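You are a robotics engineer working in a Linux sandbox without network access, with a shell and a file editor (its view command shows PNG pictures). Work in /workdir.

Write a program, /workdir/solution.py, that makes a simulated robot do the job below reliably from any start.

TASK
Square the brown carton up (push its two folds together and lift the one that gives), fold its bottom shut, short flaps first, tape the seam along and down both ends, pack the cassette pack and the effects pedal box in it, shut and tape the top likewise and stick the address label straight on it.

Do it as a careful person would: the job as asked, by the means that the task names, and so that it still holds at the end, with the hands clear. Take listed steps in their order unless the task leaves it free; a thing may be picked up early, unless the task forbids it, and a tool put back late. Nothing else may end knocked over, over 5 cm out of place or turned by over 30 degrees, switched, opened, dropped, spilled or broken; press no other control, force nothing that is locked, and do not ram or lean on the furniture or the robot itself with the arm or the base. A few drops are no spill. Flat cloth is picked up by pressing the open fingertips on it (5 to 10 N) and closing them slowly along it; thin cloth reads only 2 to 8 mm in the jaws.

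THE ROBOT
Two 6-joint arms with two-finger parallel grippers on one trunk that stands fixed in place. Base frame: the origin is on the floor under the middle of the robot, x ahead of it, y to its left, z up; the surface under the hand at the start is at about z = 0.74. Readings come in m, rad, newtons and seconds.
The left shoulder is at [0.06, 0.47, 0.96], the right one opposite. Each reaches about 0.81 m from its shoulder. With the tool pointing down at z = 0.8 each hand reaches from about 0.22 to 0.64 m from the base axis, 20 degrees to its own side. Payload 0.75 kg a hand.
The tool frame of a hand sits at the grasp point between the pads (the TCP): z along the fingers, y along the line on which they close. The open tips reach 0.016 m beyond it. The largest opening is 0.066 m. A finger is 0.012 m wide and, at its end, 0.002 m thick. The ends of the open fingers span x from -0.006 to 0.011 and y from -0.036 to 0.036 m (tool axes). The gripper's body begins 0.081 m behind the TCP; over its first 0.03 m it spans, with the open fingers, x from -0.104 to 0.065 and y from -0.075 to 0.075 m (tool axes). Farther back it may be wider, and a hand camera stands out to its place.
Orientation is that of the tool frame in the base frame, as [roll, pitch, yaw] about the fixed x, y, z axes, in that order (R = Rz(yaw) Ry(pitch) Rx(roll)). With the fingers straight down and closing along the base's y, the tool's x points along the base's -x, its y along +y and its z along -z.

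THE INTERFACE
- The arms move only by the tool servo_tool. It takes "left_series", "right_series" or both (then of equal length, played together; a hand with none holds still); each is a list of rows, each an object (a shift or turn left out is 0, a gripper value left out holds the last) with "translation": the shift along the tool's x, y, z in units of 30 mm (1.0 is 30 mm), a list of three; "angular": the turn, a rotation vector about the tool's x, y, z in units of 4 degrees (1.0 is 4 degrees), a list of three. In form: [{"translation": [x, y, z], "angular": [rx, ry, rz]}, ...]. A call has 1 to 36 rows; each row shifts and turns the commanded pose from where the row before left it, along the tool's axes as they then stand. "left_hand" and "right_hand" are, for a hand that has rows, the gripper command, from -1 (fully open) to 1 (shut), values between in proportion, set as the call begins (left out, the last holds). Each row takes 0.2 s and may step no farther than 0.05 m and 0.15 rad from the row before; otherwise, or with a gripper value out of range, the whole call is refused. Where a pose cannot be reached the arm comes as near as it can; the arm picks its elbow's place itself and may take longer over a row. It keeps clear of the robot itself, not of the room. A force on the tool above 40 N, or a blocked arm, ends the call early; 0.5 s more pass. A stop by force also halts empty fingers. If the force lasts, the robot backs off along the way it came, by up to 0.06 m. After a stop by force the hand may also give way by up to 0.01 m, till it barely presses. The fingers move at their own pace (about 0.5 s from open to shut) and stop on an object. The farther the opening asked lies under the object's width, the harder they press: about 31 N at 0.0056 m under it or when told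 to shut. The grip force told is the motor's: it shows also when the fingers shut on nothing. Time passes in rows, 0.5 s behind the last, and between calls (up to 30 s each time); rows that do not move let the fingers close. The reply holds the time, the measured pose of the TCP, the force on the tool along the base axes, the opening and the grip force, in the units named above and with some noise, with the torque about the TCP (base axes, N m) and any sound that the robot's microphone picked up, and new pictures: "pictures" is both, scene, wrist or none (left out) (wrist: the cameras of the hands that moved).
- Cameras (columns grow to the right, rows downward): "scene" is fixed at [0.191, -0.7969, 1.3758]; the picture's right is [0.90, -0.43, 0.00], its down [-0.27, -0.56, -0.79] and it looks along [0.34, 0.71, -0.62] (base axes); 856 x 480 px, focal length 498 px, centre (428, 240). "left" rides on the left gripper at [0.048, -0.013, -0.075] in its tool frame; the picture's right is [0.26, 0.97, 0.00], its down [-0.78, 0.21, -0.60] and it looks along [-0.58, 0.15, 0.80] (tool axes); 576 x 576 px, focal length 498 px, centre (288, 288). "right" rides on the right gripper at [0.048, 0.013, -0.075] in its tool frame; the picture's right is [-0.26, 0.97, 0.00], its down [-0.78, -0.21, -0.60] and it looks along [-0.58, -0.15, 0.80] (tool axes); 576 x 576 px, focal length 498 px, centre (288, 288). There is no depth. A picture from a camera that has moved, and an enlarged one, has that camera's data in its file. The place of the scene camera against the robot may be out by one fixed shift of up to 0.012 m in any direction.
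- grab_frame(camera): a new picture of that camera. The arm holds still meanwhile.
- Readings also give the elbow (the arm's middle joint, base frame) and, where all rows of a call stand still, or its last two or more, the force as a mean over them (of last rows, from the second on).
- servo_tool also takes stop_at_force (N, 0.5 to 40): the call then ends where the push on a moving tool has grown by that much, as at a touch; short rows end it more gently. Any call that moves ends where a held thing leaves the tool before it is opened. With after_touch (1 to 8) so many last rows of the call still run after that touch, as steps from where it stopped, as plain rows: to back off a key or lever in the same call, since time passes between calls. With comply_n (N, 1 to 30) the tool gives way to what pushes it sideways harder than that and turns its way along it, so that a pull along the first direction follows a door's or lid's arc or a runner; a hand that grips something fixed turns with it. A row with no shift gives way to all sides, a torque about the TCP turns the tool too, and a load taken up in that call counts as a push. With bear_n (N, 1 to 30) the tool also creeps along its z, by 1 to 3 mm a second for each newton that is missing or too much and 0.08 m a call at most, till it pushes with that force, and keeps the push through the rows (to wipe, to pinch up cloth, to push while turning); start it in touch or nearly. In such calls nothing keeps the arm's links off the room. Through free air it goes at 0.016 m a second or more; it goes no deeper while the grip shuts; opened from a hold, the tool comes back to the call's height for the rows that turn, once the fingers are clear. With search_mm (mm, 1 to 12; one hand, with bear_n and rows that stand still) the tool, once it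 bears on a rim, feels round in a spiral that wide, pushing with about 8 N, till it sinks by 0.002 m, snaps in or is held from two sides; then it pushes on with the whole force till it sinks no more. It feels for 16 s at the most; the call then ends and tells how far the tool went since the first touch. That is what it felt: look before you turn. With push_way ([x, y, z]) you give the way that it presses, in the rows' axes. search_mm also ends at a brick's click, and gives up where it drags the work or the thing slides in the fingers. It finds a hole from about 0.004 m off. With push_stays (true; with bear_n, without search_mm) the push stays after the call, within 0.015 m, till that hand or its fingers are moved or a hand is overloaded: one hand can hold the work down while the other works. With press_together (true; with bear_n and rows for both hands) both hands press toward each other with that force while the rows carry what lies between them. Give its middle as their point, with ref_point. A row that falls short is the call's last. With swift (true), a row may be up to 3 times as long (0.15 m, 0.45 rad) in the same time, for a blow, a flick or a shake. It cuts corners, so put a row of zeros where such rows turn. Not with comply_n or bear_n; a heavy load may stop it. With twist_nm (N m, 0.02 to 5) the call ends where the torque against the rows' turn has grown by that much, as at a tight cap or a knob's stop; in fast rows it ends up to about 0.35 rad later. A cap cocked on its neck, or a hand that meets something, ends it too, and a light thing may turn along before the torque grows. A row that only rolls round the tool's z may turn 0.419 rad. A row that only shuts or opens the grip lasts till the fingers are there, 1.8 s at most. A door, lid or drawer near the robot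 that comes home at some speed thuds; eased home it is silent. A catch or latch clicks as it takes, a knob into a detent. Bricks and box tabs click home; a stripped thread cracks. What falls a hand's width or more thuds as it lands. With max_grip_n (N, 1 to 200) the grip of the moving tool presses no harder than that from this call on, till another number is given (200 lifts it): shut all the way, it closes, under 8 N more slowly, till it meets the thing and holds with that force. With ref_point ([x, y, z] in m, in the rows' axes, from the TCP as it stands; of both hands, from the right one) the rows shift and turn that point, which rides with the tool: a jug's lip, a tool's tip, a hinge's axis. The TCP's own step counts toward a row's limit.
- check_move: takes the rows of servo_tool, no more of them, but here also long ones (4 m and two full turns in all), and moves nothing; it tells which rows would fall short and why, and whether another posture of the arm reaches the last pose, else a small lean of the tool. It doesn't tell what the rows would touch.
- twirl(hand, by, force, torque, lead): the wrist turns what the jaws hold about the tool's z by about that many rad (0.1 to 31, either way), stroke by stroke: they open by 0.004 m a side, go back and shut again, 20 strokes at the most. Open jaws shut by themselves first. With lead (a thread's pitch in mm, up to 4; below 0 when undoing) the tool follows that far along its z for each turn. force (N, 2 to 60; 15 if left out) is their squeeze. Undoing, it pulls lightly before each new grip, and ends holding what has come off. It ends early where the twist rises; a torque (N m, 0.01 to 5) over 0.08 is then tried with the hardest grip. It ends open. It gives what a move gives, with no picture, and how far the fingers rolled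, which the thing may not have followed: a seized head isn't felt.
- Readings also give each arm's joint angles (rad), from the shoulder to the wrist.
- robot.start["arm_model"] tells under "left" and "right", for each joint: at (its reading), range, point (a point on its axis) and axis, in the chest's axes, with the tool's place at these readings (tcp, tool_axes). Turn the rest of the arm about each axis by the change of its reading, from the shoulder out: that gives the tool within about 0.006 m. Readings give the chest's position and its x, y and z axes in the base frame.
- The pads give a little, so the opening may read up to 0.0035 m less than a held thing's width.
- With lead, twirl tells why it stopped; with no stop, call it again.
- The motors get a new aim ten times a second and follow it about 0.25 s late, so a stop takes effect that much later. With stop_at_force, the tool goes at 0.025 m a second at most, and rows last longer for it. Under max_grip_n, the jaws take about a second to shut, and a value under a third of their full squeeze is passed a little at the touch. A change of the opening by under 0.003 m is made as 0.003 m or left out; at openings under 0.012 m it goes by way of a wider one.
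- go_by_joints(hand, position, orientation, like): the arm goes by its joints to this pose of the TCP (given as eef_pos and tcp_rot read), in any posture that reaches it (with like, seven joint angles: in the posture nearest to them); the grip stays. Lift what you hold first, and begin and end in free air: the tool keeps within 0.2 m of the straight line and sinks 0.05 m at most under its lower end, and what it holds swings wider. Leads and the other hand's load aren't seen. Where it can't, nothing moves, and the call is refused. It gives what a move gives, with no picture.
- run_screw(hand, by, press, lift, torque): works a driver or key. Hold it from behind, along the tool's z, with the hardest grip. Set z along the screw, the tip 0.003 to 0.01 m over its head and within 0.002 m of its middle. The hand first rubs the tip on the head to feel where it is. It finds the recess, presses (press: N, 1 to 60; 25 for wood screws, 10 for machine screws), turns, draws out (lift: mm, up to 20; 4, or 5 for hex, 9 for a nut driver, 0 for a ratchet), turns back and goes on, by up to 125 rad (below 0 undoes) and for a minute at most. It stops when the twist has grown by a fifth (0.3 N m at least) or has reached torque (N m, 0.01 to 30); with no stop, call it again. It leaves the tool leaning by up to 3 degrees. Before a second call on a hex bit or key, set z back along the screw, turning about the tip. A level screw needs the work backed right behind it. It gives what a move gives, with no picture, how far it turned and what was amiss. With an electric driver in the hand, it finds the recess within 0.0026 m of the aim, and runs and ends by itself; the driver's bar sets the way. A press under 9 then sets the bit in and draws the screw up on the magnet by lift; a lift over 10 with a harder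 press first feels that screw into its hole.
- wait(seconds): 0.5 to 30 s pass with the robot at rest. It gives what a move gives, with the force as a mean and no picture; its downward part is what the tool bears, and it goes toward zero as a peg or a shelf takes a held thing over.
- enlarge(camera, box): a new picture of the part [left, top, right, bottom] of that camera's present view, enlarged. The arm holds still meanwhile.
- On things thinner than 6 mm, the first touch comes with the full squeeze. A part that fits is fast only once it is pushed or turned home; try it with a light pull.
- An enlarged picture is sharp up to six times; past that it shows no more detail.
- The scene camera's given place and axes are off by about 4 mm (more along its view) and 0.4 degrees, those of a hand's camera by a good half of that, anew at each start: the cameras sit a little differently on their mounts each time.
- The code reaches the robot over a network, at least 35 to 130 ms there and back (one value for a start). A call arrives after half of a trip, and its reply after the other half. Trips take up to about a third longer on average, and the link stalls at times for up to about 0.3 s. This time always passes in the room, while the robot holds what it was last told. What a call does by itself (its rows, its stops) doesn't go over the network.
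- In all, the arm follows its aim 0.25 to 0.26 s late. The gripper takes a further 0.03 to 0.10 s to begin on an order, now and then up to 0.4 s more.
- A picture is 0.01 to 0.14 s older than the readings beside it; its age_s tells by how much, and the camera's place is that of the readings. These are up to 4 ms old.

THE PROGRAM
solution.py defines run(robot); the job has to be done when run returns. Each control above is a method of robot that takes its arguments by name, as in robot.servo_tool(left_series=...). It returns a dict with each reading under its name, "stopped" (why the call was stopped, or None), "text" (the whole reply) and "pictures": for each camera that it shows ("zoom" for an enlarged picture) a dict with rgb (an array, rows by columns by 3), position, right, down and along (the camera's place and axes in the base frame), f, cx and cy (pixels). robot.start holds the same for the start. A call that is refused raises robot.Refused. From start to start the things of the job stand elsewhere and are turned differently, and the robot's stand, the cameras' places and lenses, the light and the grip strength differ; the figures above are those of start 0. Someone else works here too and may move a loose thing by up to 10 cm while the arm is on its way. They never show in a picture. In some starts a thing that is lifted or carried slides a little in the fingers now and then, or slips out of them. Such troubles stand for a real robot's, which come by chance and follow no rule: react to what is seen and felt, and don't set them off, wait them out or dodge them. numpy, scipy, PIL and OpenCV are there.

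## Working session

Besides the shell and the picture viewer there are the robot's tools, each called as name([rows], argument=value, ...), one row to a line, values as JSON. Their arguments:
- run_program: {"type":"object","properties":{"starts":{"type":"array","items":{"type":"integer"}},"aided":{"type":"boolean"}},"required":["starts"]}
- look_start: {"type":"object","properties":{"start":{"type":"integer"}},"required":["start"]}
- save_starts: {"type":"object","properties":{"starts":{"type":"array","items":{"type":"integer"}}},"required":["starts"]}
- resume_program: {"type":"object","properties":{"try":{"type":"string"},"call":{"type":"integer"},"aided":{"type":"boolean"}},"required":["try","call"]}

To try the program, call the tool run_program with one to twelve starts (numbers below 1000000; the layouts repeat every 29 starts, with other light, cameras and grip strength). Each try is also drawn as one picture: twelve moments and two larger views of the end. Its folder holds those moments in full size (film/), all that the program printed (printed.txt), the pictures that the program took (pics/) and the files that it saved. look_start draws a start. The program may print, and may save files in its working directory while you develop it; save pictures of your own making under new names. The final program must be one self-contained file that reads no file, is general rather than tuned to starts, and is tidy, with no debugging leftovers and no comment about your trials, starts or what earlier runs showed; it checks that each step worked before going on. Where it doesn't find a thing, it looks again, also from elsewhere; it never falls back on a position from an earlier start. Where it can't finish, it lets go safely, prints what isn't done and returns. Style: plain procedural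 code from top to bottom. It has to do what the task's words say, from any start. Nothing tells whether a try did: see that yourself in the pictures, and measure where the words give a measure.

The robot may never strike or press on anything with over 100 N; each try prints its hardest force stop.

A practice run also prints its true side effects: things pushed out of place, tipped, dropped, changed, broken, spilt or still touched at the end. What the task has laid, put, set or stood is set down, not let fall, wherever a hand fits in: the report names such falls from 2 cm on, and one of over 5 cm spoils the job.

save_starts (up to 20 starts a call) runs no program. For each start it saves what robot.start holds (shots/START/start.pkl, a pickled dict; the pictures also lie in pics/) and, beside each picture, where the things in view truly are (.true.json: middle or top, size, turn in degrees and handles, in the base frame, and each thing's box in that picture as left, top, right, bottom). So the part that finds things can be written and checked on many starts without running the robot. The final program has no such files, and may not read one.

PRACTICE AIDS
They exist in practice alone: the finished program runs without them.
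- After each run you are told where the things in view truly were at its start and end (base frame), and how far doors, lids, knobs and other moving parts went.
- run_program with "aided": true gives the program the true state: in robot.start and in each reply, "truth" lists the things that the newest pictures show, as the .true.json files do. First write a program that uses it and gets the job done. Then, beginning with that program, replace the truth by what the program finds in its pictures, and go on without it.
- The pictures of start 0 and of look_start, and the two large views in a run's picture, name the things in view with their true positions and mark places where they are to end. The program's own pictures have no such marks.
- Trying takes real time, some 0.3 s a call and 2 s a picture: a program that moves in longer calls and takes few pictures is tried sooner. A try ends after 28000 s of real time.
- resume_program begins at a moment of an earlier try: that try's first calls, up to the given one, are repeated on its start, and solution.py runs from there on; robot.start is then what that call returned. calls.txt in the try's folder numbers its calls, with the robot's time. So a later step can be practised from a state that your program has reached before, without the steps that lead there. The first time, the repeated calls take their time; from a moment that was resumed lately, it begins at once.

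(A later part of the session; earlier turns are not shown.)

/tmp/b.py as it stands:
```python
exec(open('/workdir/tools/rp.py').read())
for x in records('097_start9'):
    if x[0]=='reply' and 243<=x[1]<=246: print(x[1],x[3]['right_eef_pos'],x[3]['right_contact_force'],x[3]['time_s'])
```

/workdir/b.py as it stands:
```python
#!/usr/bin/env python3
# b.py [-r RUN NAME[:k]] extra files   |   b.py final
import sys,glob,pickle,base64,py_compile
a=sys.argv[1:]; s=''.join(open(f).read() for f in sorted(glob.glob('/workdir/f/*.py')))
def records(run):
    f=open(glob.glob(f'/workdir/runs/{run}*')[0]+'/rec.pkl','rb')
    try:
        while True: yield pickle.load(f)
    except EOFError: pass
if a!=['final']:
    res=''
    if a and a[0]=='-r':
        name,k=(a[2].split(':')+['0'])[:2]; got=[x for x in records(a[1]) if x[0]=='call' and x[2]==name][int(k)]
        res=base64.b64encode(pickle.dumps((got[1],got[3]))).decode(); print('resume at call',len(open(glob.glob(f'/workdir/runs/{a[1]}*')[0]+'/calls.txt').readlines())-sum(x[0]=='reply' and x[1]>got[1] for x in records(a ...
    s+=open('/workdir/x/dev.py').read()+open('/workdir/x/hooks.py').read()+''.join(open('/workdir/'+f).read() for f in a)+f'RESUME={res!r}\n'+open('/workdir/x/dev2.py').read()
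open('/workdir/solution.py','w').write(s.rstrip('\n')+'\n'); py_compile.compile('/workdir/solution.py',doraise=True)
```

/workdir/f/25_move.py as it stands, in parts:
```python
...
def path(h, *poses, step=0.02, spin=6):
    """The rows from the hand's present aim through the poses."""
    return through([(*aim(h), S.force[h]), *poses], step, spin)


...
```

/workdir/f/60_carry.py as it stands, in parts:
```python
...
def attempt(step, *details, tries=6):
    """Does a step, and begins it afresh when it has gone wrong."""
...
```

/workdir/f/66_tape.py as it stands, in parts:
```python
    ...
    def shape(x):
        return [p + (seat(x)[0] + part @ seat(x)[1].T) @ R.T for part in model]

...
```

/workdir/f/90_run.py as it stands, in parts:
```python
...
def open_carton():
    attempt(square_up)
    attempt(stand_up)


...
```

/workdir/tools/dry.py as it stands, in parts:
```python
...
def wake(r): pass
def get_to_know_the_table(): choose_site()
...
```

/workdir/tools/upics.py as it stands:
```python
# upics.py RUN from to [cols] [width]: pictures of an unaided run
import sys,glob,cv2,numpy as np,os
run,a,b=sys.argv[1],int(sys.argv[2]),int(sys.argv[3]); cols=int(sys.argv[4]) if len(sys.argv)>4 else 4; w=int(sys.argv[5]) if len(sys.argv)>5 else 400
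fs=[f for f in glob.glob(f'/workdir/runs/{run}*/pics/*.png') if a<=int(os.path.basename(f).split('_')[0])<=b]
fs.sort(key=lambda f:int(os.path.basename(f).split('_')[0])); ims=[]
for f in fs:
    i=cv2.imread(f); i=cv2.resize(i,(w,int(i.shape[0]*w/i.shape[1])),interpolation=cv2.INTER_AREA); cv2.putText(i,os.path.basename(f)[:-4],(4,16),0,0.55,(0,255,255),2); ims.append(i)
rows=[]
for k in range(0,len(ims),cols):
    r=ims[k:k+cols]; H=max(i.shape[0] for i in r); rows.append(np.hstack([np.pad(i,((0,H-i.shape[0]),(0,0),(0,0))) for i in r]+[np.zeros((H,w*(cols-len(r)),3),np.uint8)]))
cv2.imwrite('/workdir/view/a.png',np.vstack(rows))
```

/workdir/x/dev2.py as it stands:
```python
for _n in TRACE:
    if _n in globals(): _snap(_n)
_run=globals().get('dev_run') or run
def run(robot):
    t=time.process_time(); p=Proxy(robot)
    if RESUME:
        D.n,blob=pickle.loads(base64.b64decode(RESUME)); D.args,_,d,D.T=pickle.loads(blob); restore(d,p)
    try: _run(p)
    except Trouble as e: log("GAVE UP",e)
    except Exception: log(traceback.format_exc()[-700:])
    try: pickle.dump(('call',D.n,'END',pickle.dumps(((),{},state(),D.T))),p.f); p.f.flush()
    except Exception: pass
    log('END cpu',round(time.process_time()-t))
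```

View /workdir/view/a.png

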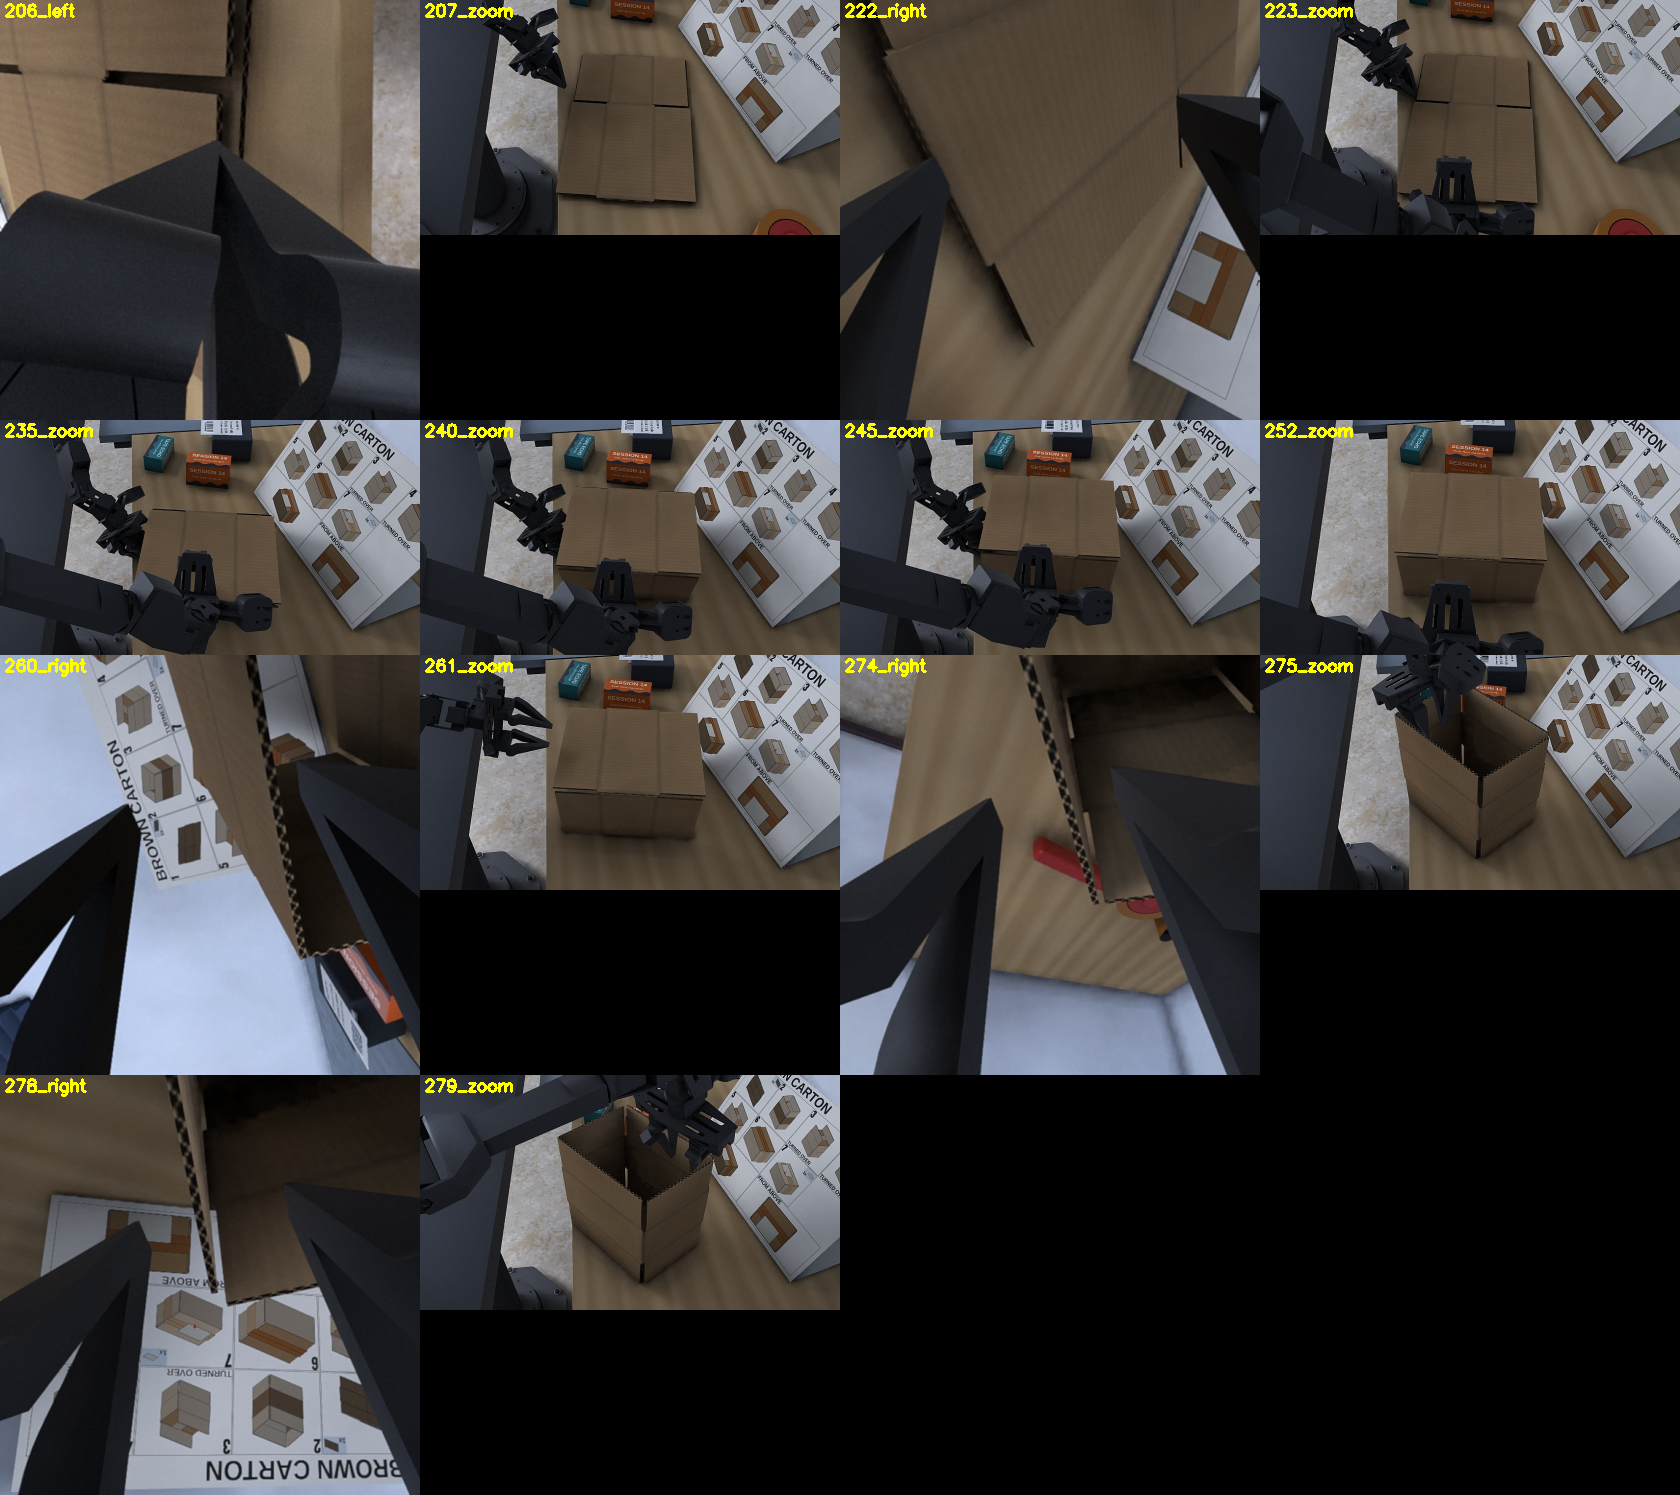

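```bash
cd /workdir; cat > x/short.py <<'E'
def dev_run(robot):
    wake(robot); get_to_know_the_table(); open_carton(); attempt(fold_end_a, tries=1)
E
./b.py x/short.py
```

```text
(no output)
```

run_program(starts=[100,101,103], aided=true)

```text
start 100: the program ran to its end; ended at 409 s after 261 calls; force stops 0; side effects: none; picture: runs/129_start100/film.png
truly, at the start (base frame, m): brown carton middle [0.345, -0.143, 0.742], turned -95.0 degrees; cassette pack middle [0.518, 0.017, 0.775], turned -8.0 degrees; brown carton inside top [0.301, -0.14, 0.818], turned -95.0 degrees; effects pedal box middle [0.327, 0.18, 0.764], turned -27.0 degrees; address label middle [0.47, 0.14, 0.815], turned -90.0 degrees; brown carton left wall middle [0.348, -0.113, 0.748], turned to 2.0 degrees (shut 90.0, open 0.0); brown carton left top flap middle [0.432, -0.12, 0.748], turned to 0.0 degrees (shut 90.0, open 0.0); brown carton front top flap middle [0.434, -0.151, 0.742], turned to 0.0 degrees (shut 90.0, open 0.0); brown carton back wall middle [0.333, -0.293, 0.751], turned to 178.0 degrees (shut 90.0, open 0.0); label feeder middle [0.496, 0.14, 0.777], turned -90.0 degrees; brown carton back top flap middle [0.421, -0.3, 0.751], turned to 0.0 degrees (shut 90.0, open 0.0); brown carton left bottom flap middle [0.263, -0.106, 0.748], turned to 0.0 degrees (shut 90.0, open 0.0); brown carton front bottom flap middle [0.257, -0.136, 0.742], turned to 0.0 degrees (shut 90.0, open 0.0); brown carton back bottom flap middle [0.244, -0.286, 0.751], turned to 0.0 degrees (shut 90.0, open 0.0); carton leaflet middle [0.734, -0.23, 0.873], turned -90.0 degrees
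truly, at the end (base frame, m): brown carton middle [0.503, -0.098, 0.866], turned 130.0 degrees; cassette pack middle [0.663, 0.207, 0.775], turned -5.0 degrees; brown carton inside top [0.445, -0.148, 0.911], turned 130.0 degrees; effects pedal box middle [0.327, 0.18, 0.764], turned -27.0 degrees; address label middle [0.47, 0.14, 0.815], turned -90.0 degrees; brown carton left bottom flap middle [0.513, -0.228, 0.951], turned to 0.2 degrees (shut 90.0, open 0.0); brown carton front bottom flap middle [0.503, -0.098, 0.955], turned to -0.0 degrees (shut 90.0, open 0.0); brown carton right bottom flap middle [0.398, -0.095, 0.906], turned to 101.6 degrees (shut 90.0, open 0.0); brown carton right wall middle [0.375, -0.066, 0.866], turned to 89.0 degrees (shut 90.0, open 0.0); brown carton back bottom flap middle [0.384, -0.196, 0.955], turned to 0.0 degrees (shut 90.0, open 0.0); brown carton left wall middle [0.513, -0.229, 0.866], turned to 88.9 degrees (shut 90.0, open 0.0); brown carton back wall middle [0.384, -0.196, 0.866], turned to 91.0 degrees (shut 90.0, open 0.0); brown carton right top flap middle [0.375, -0.066, 0.782], turned to -0.0 degrees (shut 90.0, open 0.0); brown carton left top flap middle [0.513, -0.229, 0.782], turned to 0.0 degrees (shut 90.0, open 0.0); brown carton front top flap middle [0.503, -0.098, 0.778], turned to 0.3 degrees (shut 90.0, open 0.0); brown carton back top flap middle [0.385, -0.196, 0.778], turned to 0.2 degrees (shut 90.0, open 0.0)
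truly, parts that move: brown carton left wall turns from 90 (shut) to 0 (open) degrees: 2 at the start, 2 to 133.6 on the way, 88.9 at the end; brown carton left top flap turns from 90 (shut) to 0 (open) degrees: 0 at the start, 0 to 0 on the way, 0 at the end; brown carton front top flap turns from 90 (shut) to 0 (open) degrees: 0 at the start, -0.1 to 0.6 on the way, 0.3 at the end; brown carton back wall turns from 90 (shut) to 0 (open) degrees: 178 at the start, 46.4 to 178 on the way, 91 at the end; brown carton back top flap turns from 90 (shut) to 0 (open) degrees: 0 at the start, -0.2 to 0.4 on the way, 0.2 at the end; brown carton left bottom flap turns from 90 (shut) to 0 (open) degrees: 0 at the start, 0 to 0.3 on the way, 0.2 at the end; brown carton front bottom flap turns from 90 (shut) to 0 (open) degrees: 0 at the start, -0.1 to 0 on the way, -0 at the end; brown carton back bottom flap turns from 90 (shut) to 0 (open) degrees: 0 at the start, 0 to 0 on the way, 0 at the end

start 101: the program ran to its end; ended at 435 s after 270 calls; force stops 0; side effects: none; picture: runs/129_start101/film.png
truly, at the start (base frame, m): brown carton middle [0.477, -0.092, 0.742], turned -75.0 degrees; cassette pack middle [0.501, 0.118, 0.775], turned 12.0 degrees; brown carton inside top [0.434, -0.104, 0.818], turned -75.0 degrees; effects pedal box middle [0.395, 0.27, 0.764], turned -113.0 degrees; address label middle [0.573, 0.306, 0.815], turned -98.0 degrees; brown carton left bottom flap middle [0.387, -0.085, 0.748], turned to 0.0 degrees (shut 90.0, open 0.0); brown carton front bottom flap middle [0.392, -0.115, 0.742], turned to 0.0 degrees (shut 90.0, open 0.0); brown carton left wall middle [0.469, -0.063, 0.748], turned to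 2.0 degrees (shut 90.0, open 0.0); brown carton back bottom flap middle [0.431, -0.26, 0.751], turned to 0.0 degrees (shut 90.0, open 0.0); brown carton right bottom flap middle [0.443, -0.288, 0.744], turned to -0.0 degrees (shut 90.0, open 0.0); brown carton back wall middle [0.517, -0.236, 0.751], turned to 178.0 degrees (shut 90.0, open 0.0); brown carton left top flap middle [0.551, -0.041, 0.748], turned to 0.0 degrees (shut 90.0, open 0.0); brown carton right wall middle [0.525, -0.266, 0.744], turned to 2.0 degrees (shut 90.0, open 0.0); brown carton front top flap middle [0.563, -0.069, 0.742], turned to 0.0 degrees (shut 90.0, open 0.0); label feeder middle [0.599, 0.302, 0.777], turned -98.0 degrees; brown carton back top flap middle [0.602, -0.213, 0.751], turned to 0.0 degrees (shut 90.0, open 0.0)
truly, at the end (base frame, m): brown carton middle [0.5, -0.102, 0.866], turned 132.0 degrees; cassette pack middle [0.511, 0.174, 0.775], turned -15.0 degrees; brown carton inside top [0.442, -0.153, 0.911], turned 132.0 degrees; effects pedal box middle [0.395, 0.27, 0.764], turned -113.0 degrees; brown carton left bottom flap middle [0.511, -0.23, 0.951], turned to 0.2 degrees (shut 90.0, open 0.0); brown carton front bottom flap middle [0.5, -0.102, 0.955], turned to 0.1 degrees (shut 90.0, open 0.0); brown carton right bottom flap middle [0.392, -0.099, 0.902], turned to 107.8 degrees (shut 90.0, open 0.0); brown carton right wall middle [0.369, -0.071, 0.866], turned to 87.3 degrees (shut 90.0, open 0.0); brown carton back bottom flap middle [0.38, -0.2, 0.955], turned to -1.4 degrees (shut 90.0, open 0.0); brown carton left wall middle [0.511, -0.23, 0.866], turned to 87.3 degrees (shut 90.0, open 0.0); brown carton back wall middle [0.381, -0.199, 0.866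], turned to 92.7 degrees (shut 90.0, open 0.0); brown carton right top flap middle [0.369, -0.071, 0.782], turned to -0.0 degrees (shut 90.0, open 0.0); brown carton left top flap middle [0.511, -0.23, 0.782], turned to 0.0 degrees (shut 90.0, open 0.0); brown carton front top flap middle [0.5, -0.102, 0.778], turned to -0.6 degrees (shut 90.0, open 0.0); brown carton back top flap middle [0.381, -0.199, 0.778], turned to 1.0 degrees (shut 90.0, open 0.0); carton leaflet middle [0.776, -0.074, 0.873], turned -75.0 degrees
truly, parts that move: brown carton left bottom flap turns from 90 (shut) to 0 (open) degrees: 0 at the start, 0 to 0.2 on the way, 0.2 at the end; brown carton front bottom flap turns from 90 (shut) to 0 (open) degrees: 0 at the start, 0 to 0.1 on the way, 0.1 at the end; brown carton left wall turns from 90 (shut) to 0 (open) degrees: 2 at the start, 2 to 131.2 on the way, 87.3 at the end; brown carton back bottom flap turns from 90 (shut) to 0 (open) degrees: 0 at the start, -1.4 to 0 on the way, -1.4 at the end; brown carton right bottom flap turns from 90 (shut) to 0 (open) degrees: -0 at the start, -0 to 165.1 on the way, 107.8 at the end; brown carton back wall turns from 90 (shut) to 0 (open) degrees: 178 at the start, 48.8 to 178 on the way, 92.7 at the end; brown carton left top flap turns from 90 (shut) to 0 (open) degrees: 0 at the start, 0 to 0 on the way, 0 at the end; brown carton right wall turns from 90 (shut) to 0 (open) degrees: 2 at the start, 2 to 131.2 on the way, 87.3 at the end

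start 103: the program ran to its end; ended at 394 s after 242 calls; force stops 0; side effects: none; picture: runs/129_start103/film.png
truly, at the start (base frame, m): cassette pack middle [0.603, 0.185, 0.775], turned -106.0 degrees; brown carton inside top [0.493, -0.147, 0.818], turned -121.0 degrees; effects pedal box middle [0.376, 0.123, 0.764], turned 49.0 degrees; address label middle [0.509, 0.039, 0.815], turned -99.0 degrees; label feeder middle [0.535, 0.035, 0.777], turned -99.0 degrees; brown carton left bottom flap middle [0.474, -0.101, 0.748], turned to 0.0 degrees (shut 90.0, open 0.0); brown carton back bottom flap middle [0.377, -0.253, 0.751], turned to 0.0 degrees (shut 90.0, open 0.0); brown carton front bottom flap middle [0.455, -0.124, 0.742], turned to 0.0 degrees (shut 90.0, open 0.0); brown carton back wall middle [0.453, -0.299, 0.751], turned to 178.0 degrees (shut 90.0, open 0.0); brown carton left wall middle [0.547, -0.145, 0.748], turned to 2.0 degrees (shut 90.0, open 0.0)
truly, at the end (base frame, m): brown carton middle [0.497, -0.124, 0.866], turned 131.0 degrees; cassette pack middle [0.603, 0.185, 0.775], turned -106.0 degrees; brown carton inside top [0.44, -0.175, 0.911], turned 131.0 degrees; effects pedal box middle [0.376, 0.123, 0.764], turned 49.0 degrees; address label middle [0.509, 0.039, 0.815], turned -99.0 degrees; brown carton left bottom flap middle [0.508, -0.253, 0.951], turned to 0.1 degrees (shut 90.0, open 0.0); brown carton front bottom flap middle [0.498, -0.124, 0.955], turned to -0.0 degrees (shut 90.0, open 0.0); brown carton right bottom flap middle [0.391, -0.121, 0.906], turned to 100.9 degrees (shut 90.0, open 0.0); brown carton right wall middle [0.367, -0.092, 0.866], turned to 87.5 degrees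 (shut 90.0, open 0.0); brown carton back bottom flap middle [0.378, -0.22, 0.955], turned to 0.0 degrees (shut 90.0, open 0.0); brown carton left wall middle [0.508, -0.253, 0.866], turned to 87.5 degrees (shut 90.0, open 0.0); brown carton back wall middle [0.378, -0.22, 0.866], turned to 92.5 degrees (shut 90.0, open 0.0); brown carton right top flap middle [0.367, -0.092, 0.782], turned to -0.0 degrees (shut 90.0, open 0.0); brown carton left top flap middle [0.508, -0.253, 0.782], turned to 0.0 degrees (shut 90.0, open 0.0); brown carton front top flap middle [0.497, -0.124, 0.778], turned to 0.3 degrees (shut 90.0, open 0.0); brown carton back top flap middle [0.378, -0.22, 0.778], turned to 0.5 degrees (shut 90.0, open 0.0)
truly, parts that move: brown carton left bottom flap turns from 90 (shut) to 0 (open) degrees: 0 at the start, 0 to 0.4 on the way, 0.1 at the end; brown carton back bottom flap turns from 90 (shut) to 0 (open) degrees: 0 at the start, 0 to 0 on the way, 0 at the end; brown carton front bottom flap turns from 90 (shut) to 0 (open) degrees: 0 at the start, -0.9 to 0.1 on the way, -0 at the end; brown carton back wall turns from 90 (shut) to 0 (open) degrees: 178 at the start, 45 to 178 on the way, 92.5 at the end; brown carton left wall turns from 90 (shut) to 0 (open) degrees: 2 at the start, 2 to 135 on the way, 87.5 at the end; brown carton back top flap turns from 90 (shut) to 0 (open) degrees: 0 at the start, 0 to 0.6 on the way, 0.5 at the end; brown carton front top flap turns from 90 (shut) to 0 (open) degrees: 0 at the start, -0.3 to 0.5 on the way, 0.3 at the end; brown carton left top flap turns from 90 (shut) to 0 (open) degrees: 0 at the start, 0 to 0 on the way, 0 at the end
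```

```bash
cd /workdir; for s in 100 101 103; do echo == $s; grep -E "angle|carton \[|TROUBLE|place|carry|off" runs/129_start$s/log.txt | cut -c1-170; done
```

```text
== 100
[120]   off [-0.2 -0.1  0.   0.7 -1.   2.8] [ 0.5  0.1 -0.5 -1.4 -0.4  4.8]
[123]       place cas None 25 [ 0.665  0.211 -4.727]
[123]    > carry cassette pack
[157]       see carton [  0.348  -0.144 -94.606] err [ 3.3 -0.7  0.4] q0.29
[162]       see carton [   0.451   -0.168 -117.577] err [105.6 -24.8 -22.6] q0.29
[169]       see carton [   0.452   -0.168 -117.454] err [ 3.6 -0.5  0.5] q0.30
[182]       see carton [   0.457   -0.172 -118.792] err [ 4.3 -0.4  0.2] q0.31
[193]       angle 54.4 over 120 q0.28 err [3. 1.] 0 z0.742 tilt0 lw53 
[197]       angle 75.2 over 120 q0.32 err [5. 2.] 1 z0.742 tilt0 lw75 
[201]       angle 90.7 over 129.6 q0.29 err [ 2. -1.] 0 z0.742 tilt0 lw90 
[208]       carton [ 0.459 -0.17 ] [-118.   91.] q0.30 err [ 3. -1.] 0 z0.742 tilt0 lw90 
[215]       carton [ 0.459 -0.17 ] [-118.   91.] q0.31 err [ 3. -1.] 0 z0.742 tilt0 lw90 
[228]       carton [ 0.45 -0.15] [130.  -2.  -1.  -0.  -2.   1.] q0.24 err [2. 0.] 0 z0.866 tilt90 lw89 f0 l0 b0 r0
[232]       carton [ 0.449 -0.149] [130.  -1.   1.   0.  -2.   1.] q0.25 err [1. 1.] -0 z0.866 tilt90 lw89 f0 l0 b0 r0
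[261]       carton [ 0.448 -0.147] [130.  -1.  -0.  99.  -1.   2.] q0.28 err [3. 0.] 0 z0.866 tilt90 lw89 f0 l0 b0 r102
== 101
[124]   off [ 1.  -0.6  0.2 -1.4  0.7  0.2] [ 0.6 -0.4  0.1 -0.3 -1.7 -0.4]
[127]       place cas None 29 [  0.509   0.178 -14.905]
[127]    > carry cassette pack
[157]       see carton [  0.479  -0.088 -74.532] err [1.8 4.4 0.5] q0.24
[162]       see carton [  0.484  -0.086 -98.196] err [  7.4   6.4 -23.2] q0.25
[171]       see carton [  0.483  -0.087 -97.75 ] err [3.2 3.4 1.3] q0.22
[186]       see carton [  0.488  -0.086 -98.543] err [2.6 5.7 1.5] q0.25
[197]       angle 59.9 over 120 q0.36 err [ 0. -6.] 0 z0.742 tilt0 lw55 
[201]       angle 74.8 over 120 q0.29 err [-0. -7.] 0 z0.742 tilt0 lw70 
[205]       angle 88.4 over 129.9 q0.26 err [ 1. -4.] 0 z0.742 tilt0 lw84 
[209]       angle 90.8 over 131.1 q0.25 err [ 2. -3.] 0 z0.742 tilt0 lw87 
[216]       carton [ 0.487 -0.094] [-99.  90.] q0.24 err [ 1. -2.] 0 z0.742 tilt0 lw86 
[224]       carton [ 0.488 -0.092] [-98.  90.] q0.18 err [ 2. -0.] 1 z0.742 tilt0 lw86 
[238]       carton [ 0.45  -0.144] [130.  -4.  -1.  -5.  -1.   1.] q0.26 err [-0.  9.] 1 z0.866 tilt90 lw86 f0 l0 b0 r0
[242]       carton [ 0.449 -0.142] [130.  -4.  -1.  -5.  -4.  -0.] q0.26 err [-1. 11.] 1 z0.866 tilt90 lw86 f0 l0 b0 r0
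[270]       carton [ 0.443 -0.146] [132.  -2.  -2. 106.  -3.   2.] q0.26 err [-0.  8.] 0 z0.866 tilt90 lw87 f0 l0 b-1 r108
== 103
[125]   off [ 2.3 -0.2 -0.1 -3.5  2.6  2.1] [-0.4  0.3 -0.5  3.3 -1.6 -1.2]
[133]       see carton [   0.536   -0.164 -120.423] err [4.8 6.9 0.6] q0.31
[138]       see carton [   0.459   -0.224 -125.158] err [5.4 5.  0.8] q0.32
[146]       see carton [   0.46    -0.223 -124.746] err [5.8 5.8 1.3] q0.31
[159]       see carton [   0.465   -0.227 -126.314] err [7.3 7.5 0.7] q0.30
[170]       angle 55.6 over 120 q0.28 err [8. 8.] 1 z0.744 tilt1 lw55 
[174]       angle 79.5 over 120 q0.32 err [ 3. -0.] 1 z0.742 tilt0 lw75 
[178]       angle 80.8 over 126.8 q0.32 err [8. 7.] 1 z0.742 tilt0 lw80 
[182]       angle 89.8 over 132.8 q0.31 err [12. 14.] 1 z0.742 tilt0 lw92 
[188]       carton [ 0.476 -0.213] [-126.   88.] q0.27 err [16. 18.] 0 z0.742 tilt0 lw92 
[195]       carton [ 0.467 -0.225] [-125.   93.] q0.31 err [7. 6.] 1 z0.742 tilt0 lw92 
[209]       carton [ 0.446 -0.163] [131.  -2.  -0.   2.  -0.  -0.] q0.19 err [ 1. 10.] 2 z0.866 tilt90 lw90 f0 l0 b0 r0
[213]       carton [ 0.453 -0.157] [130.  -0.  -3.   3.   5.  -1.] q0.18 err [10. 15.] 1 z0.866 tilt90 lw90 f0 l0 b0 r0
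[242]       carton [ 0.444 -0.167] [132.  -3.   1. 101.   1.  -3.] q0.21 err [4. 9.] 1 z0.866 tilt90 lw88 f0 l0 b0 r101
```

```bash
cd /workdir; ls runs/128_start103/pics/*.png | xargs -n1 basename | sed 's/.png//' | tail -62 | tr '\n' ' '; python3 tools/upics.py 128_start103 195 300 5 330
```

```text
145_right 152_scene 157_right 158_zoom 163_right 164_zoom 172_left 173_zoom 188_right 189_zoom 201_zoom 207_zoom 212_zoom 217_zoom 223_zoom 230_right 231_zoom 245_right 246_zoom 249_right 250_zoom 260_right 261_zoom 264_right 265_zoom 292_left 293_zoom 297_left 300_right 309_scene 310_zoom 315_left 320_right 321_zoom 330_right 331_zoom 334_right 335_zoom 355_scene 356_zoom 360_left 365_right 372_scene 373_zoom 377_left 381_right 387_scene 388_zoom 392_left 396_right 399_right 400_zoom 404_left 407_right 416_scene 417_zoom 421_left 426_right 429_right 430_zoom 434_left 437_right 
```

View /workdir/view/a.png

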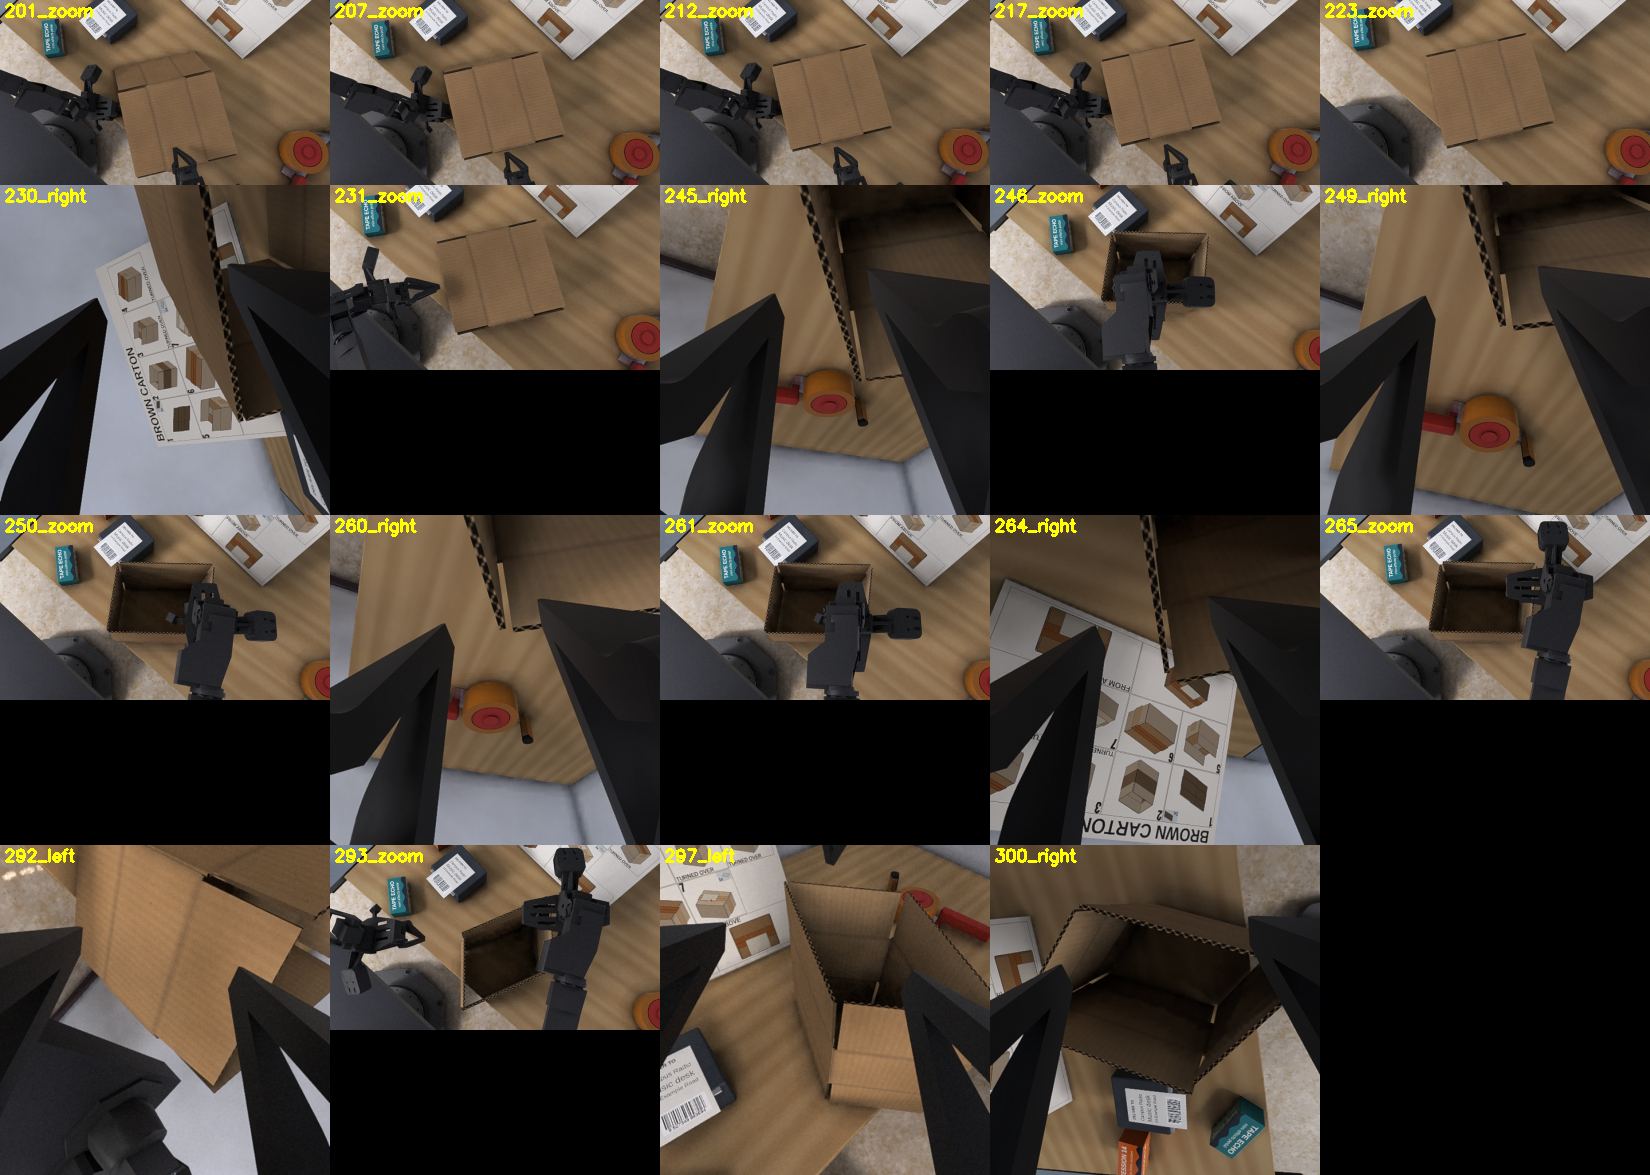

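```bash
cd /workdir; python3 - <<'E'
import cv2,numpy as np
def g(r,n,w=560):
    i=cv2.imread(f'/workdir/runs/{r}/pics/{n}.png'); i=cv2.resize(i,(int(i.shape[1]*330/i.shape[0]),330),interpolation=cv2.INTER_AREA); cv2.putText(i,r[4:]+' '+n,(4,16),0,0.55,(0,255,255),2); return i
import glob,os
def last(r,k): return [os.path.basename(f)[:-4] for f in sorted(glob.glob(f'/workdir/runs/{r}/pics/*.png'))][-k:]
rows=[[g('128_start101',n) for n in ('278_right','279_zoom','307_left','308_zoom')],[g('129_start101',n) for n in last('129_start101',4)],
      [g('128_start103',n) for n in ('264_right','265_zoom','292_left','293_zoom')],[g('129_start103',n) for n in last('129_start103',4)]]
cv2.imwrite('/workdir/view/a.png',np.vstack([np.hstack(r) for r in rows]))
E
awk -F'[][]' '$2>=232 && $2<=270' runs/129_start101/verbose.txt | cut -c1-150
```

```text
[232]     settle 472 r [ 0.391 -0.198  0.944] lag [ 0.1 -1.1 -0.3] F [0. 0. 0.] [-7. -4. -3.] w 2.8
[233]     stand_up 2177 r [ 0.392 -0.196  0.928] lag [-0.9 -3.5 -4.1] F [0. 0. 0.] [0. 2. 5.] w 2.8
[234]     leave_wall 2198 r [ 0.391 -0.195  0.927] lag [-0.4 -4.2 -3.6] F [0. 0. 0.] [1. 2. 6.] w 2.7
[235]     leave_wall 2199 r [ 0.391 -0.195  0.927] lag [-0.3 -4.4 -3.5] F [0. 0. 0.] [0. 0. 0.] w 32.8
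[236]     leave_wall 2201 r [ 0.392 -0.197  1.038] lag [-0.8 -2.3  2.1] F [0. 0. 0.] [-2. -2. -4.] w 32.8
[236]   > look_at_carton right
[238]       carton [ 0.45  -0.144] [130.  -4.  -1.  -5.  -1.   1.] q0.26 err [-0.  9.] 1 z0.866 tilt90 lw86 f0 l0 b0 r0
[238] > fold_end_a
[238]  > slide_to
[238]  > pinch_wall 7
[239]     approach 538 r [ 0.392 -0.196  1.039] lag [-0.9 -2.6  1.2] F [0. 0. 0.] [2. 2. 2.] w 39.8
[240]   > look_at_carton right
[242]       carton [ 0.449 -0.142] [130.  -4.  -1.  -5.  -4.  -0.] q0.26 err [-1. 11.] 1 z0.866 tilt90 lw86 f0 l0 b0 r0
[243]     pinch_wall 2191 r [ 0.525 -0.218  1.02 ] lag [ 0.2  0.2 -1.3] F [0. 0. 0.] [-10.  -5.  -5.] w 39.8
[244]     settle 465 r [ 0.525 -0.218  1.02 ] lag [ 0.2 -0.  -1. ] F [0. 0. 0.] [-7. -4. -3.] w 39.8
[245]     pinch_wall 2193 r [ 0.528 -0.216  0.925] lag [-1.2 -0.3 -3.5] F [0. 0. 0.] [2. 1. 3.] w 39.8
[246]     close_on 1911 r [ 0.528 -0.216  0.923] lag [-1.6 -1.  -0.7] F [0. 0. 0.] [4. 2. 9.] w 2.5
[247]     fold_end_a 2226 r [ 0.528 -0.216  0.923] lag [-1.4 -0.7 -0.9] F [  0.   0. -10.] [ 1.  0. 12.] w 2.5
[248]     approach 538 l [0.394 0.471 1.043] lag [ 2.7 -0.9 -1.6] F [0. 0. 0.] [ 3. -0.  0.] w 65.7
[251]     fold_end_a 2228 l [ 0.316 -0.04   0.97 ] lag [ 0.7 -0.6 -0.9] F [0. 0. 0.] [-3.  7. -1.] w 65.7
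[252]     settle 465 l [ 0.317 -0.04   0.97 ] lag [ 0.3 -0.1 -0.9] F [0. 0. 0.] [-3.  7. -0.] w 65.7
[253]     fold_end_a 2230 l [ 0.364 -0.095  0.894] lag [-2.6  1.1 -8.2] F [0. 0. 0.] [ 1. -2.  6.] w 65.9
[254]     fold_end_a 2232 l [ 0.364 -0.095  0.892] lag [-2.5  1.1 -6.8] F [0. 0. 0.] [-1.  2.  4.] w 52.1
[255]     fold_end_a 2233 l [ 0.364 -0.096  0.89 ] lag [-1.2 -0.5 -4.3] F [0. 0. 0.] [-7. 13.  3.] w 52.6
[256]   !! servo_tool stopped in row 2 (left hand): the held thing left the tool; the comman
[257]     play 400 l [ 0.361 -0.096  0.885] lag [ 1.8 -0.1  1.4] F [0. 0. 0.] [ 0. -3.  8.] w 38.6
[257]     play 400 r [ 0.529 -0.22   0.923] lag [-2.4  3.9 -0.7] F [  0.   0. -10.] [ 2. -2. 14.] w 2.4
[257]     fold_end_a 2232 l [ 0.361 -0.096  0.885] lag [ 1.8 -0.1  1.4] F [0. 0. 0.] [ 0. -3.  8.] w 38.6
[258]     fold_end_a 2233 l [ 0.36  -0.093  0.886] lag [-0.3  1.   2.5] F [0. 0. 0.] [  6. -14.   0.] w 41.3
[259]     fold_end_a 2232 l [ 0.358 -0.092  0.885] lag [1.4 0.  3.5] F [0. 0. 0.] [ 3. -6. -0.] w 28.6
[260]   !! servo_tool stopped in row 1 (left hand): the held thing left the tool; the comman
[261]     play 400 l [ 0.356 -0.087  0.886] lag [ 0.1 -0.5  4.2] F [0. 0. 0.] [ 2. -2. -4.] w 27.6
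[261]     play 400 r [ 0.528 -0.219  0.923] lag [-1.6  2.7 -0.8] F [  0.   0. -10.] [ 8.  3. 18.] w 2.4
[261]     fold_end_a 2233 l [ 0.356 -0.087  0.886] lag [ 0.1 -0.5  4.2] F [0. 0. 0.] [ 2. -2. -4.] w 27.6
[262]     fold_end_a 2232 l [ 0.355 -0.087  0.887] lag [ 1.1 -0.9  3.5] F [0. 0. 0.] [-1.  3.  0.] w 17.1
[263]     fold_end_a 2233 l [ 0.354 -0.083  0.886] lag [-1.6 -0.1  6.5] F [0. 0. 0.] [  9. -17.  -1.] w 16.7
[265]     fold_end_a 2236 l [ 0.301 -0.022  0.992] lag [0.1 0.7 5.9] F [0. 0. 0.] [ 3. -7.  1.] w 55.2
[266]     leave_wall 2198 r [ 0.527 -0.218  0.923] lag [ 0.3  1.  -0.7] F [0. 0. 0.] [ 5.  2. -0.] w 2.4
[267]     leave_wall 2199 r [ 0.526 -0.217  0.923] lag [ 0.5  0.7 -0.8] F [0. 0. 0.] [-0. -1. -0.] w 33.5
[268]     leave_wall 2201 r [ 0.528 -0.217  1.034] lag [-0.7  0.1  4.7] F [0. 0. 0.] [10.  7.  3.] w 33.5
[268]  > look_at_carton left
[270]       carton [ 0.443 -0.146] [132.  -2.  -2. 106.  -3.   2.] q0.26 err [-0.  8.] 0 z0.866 tilt90 lw87 f0 l0 b-1 r108
[270] END cpu 52
```

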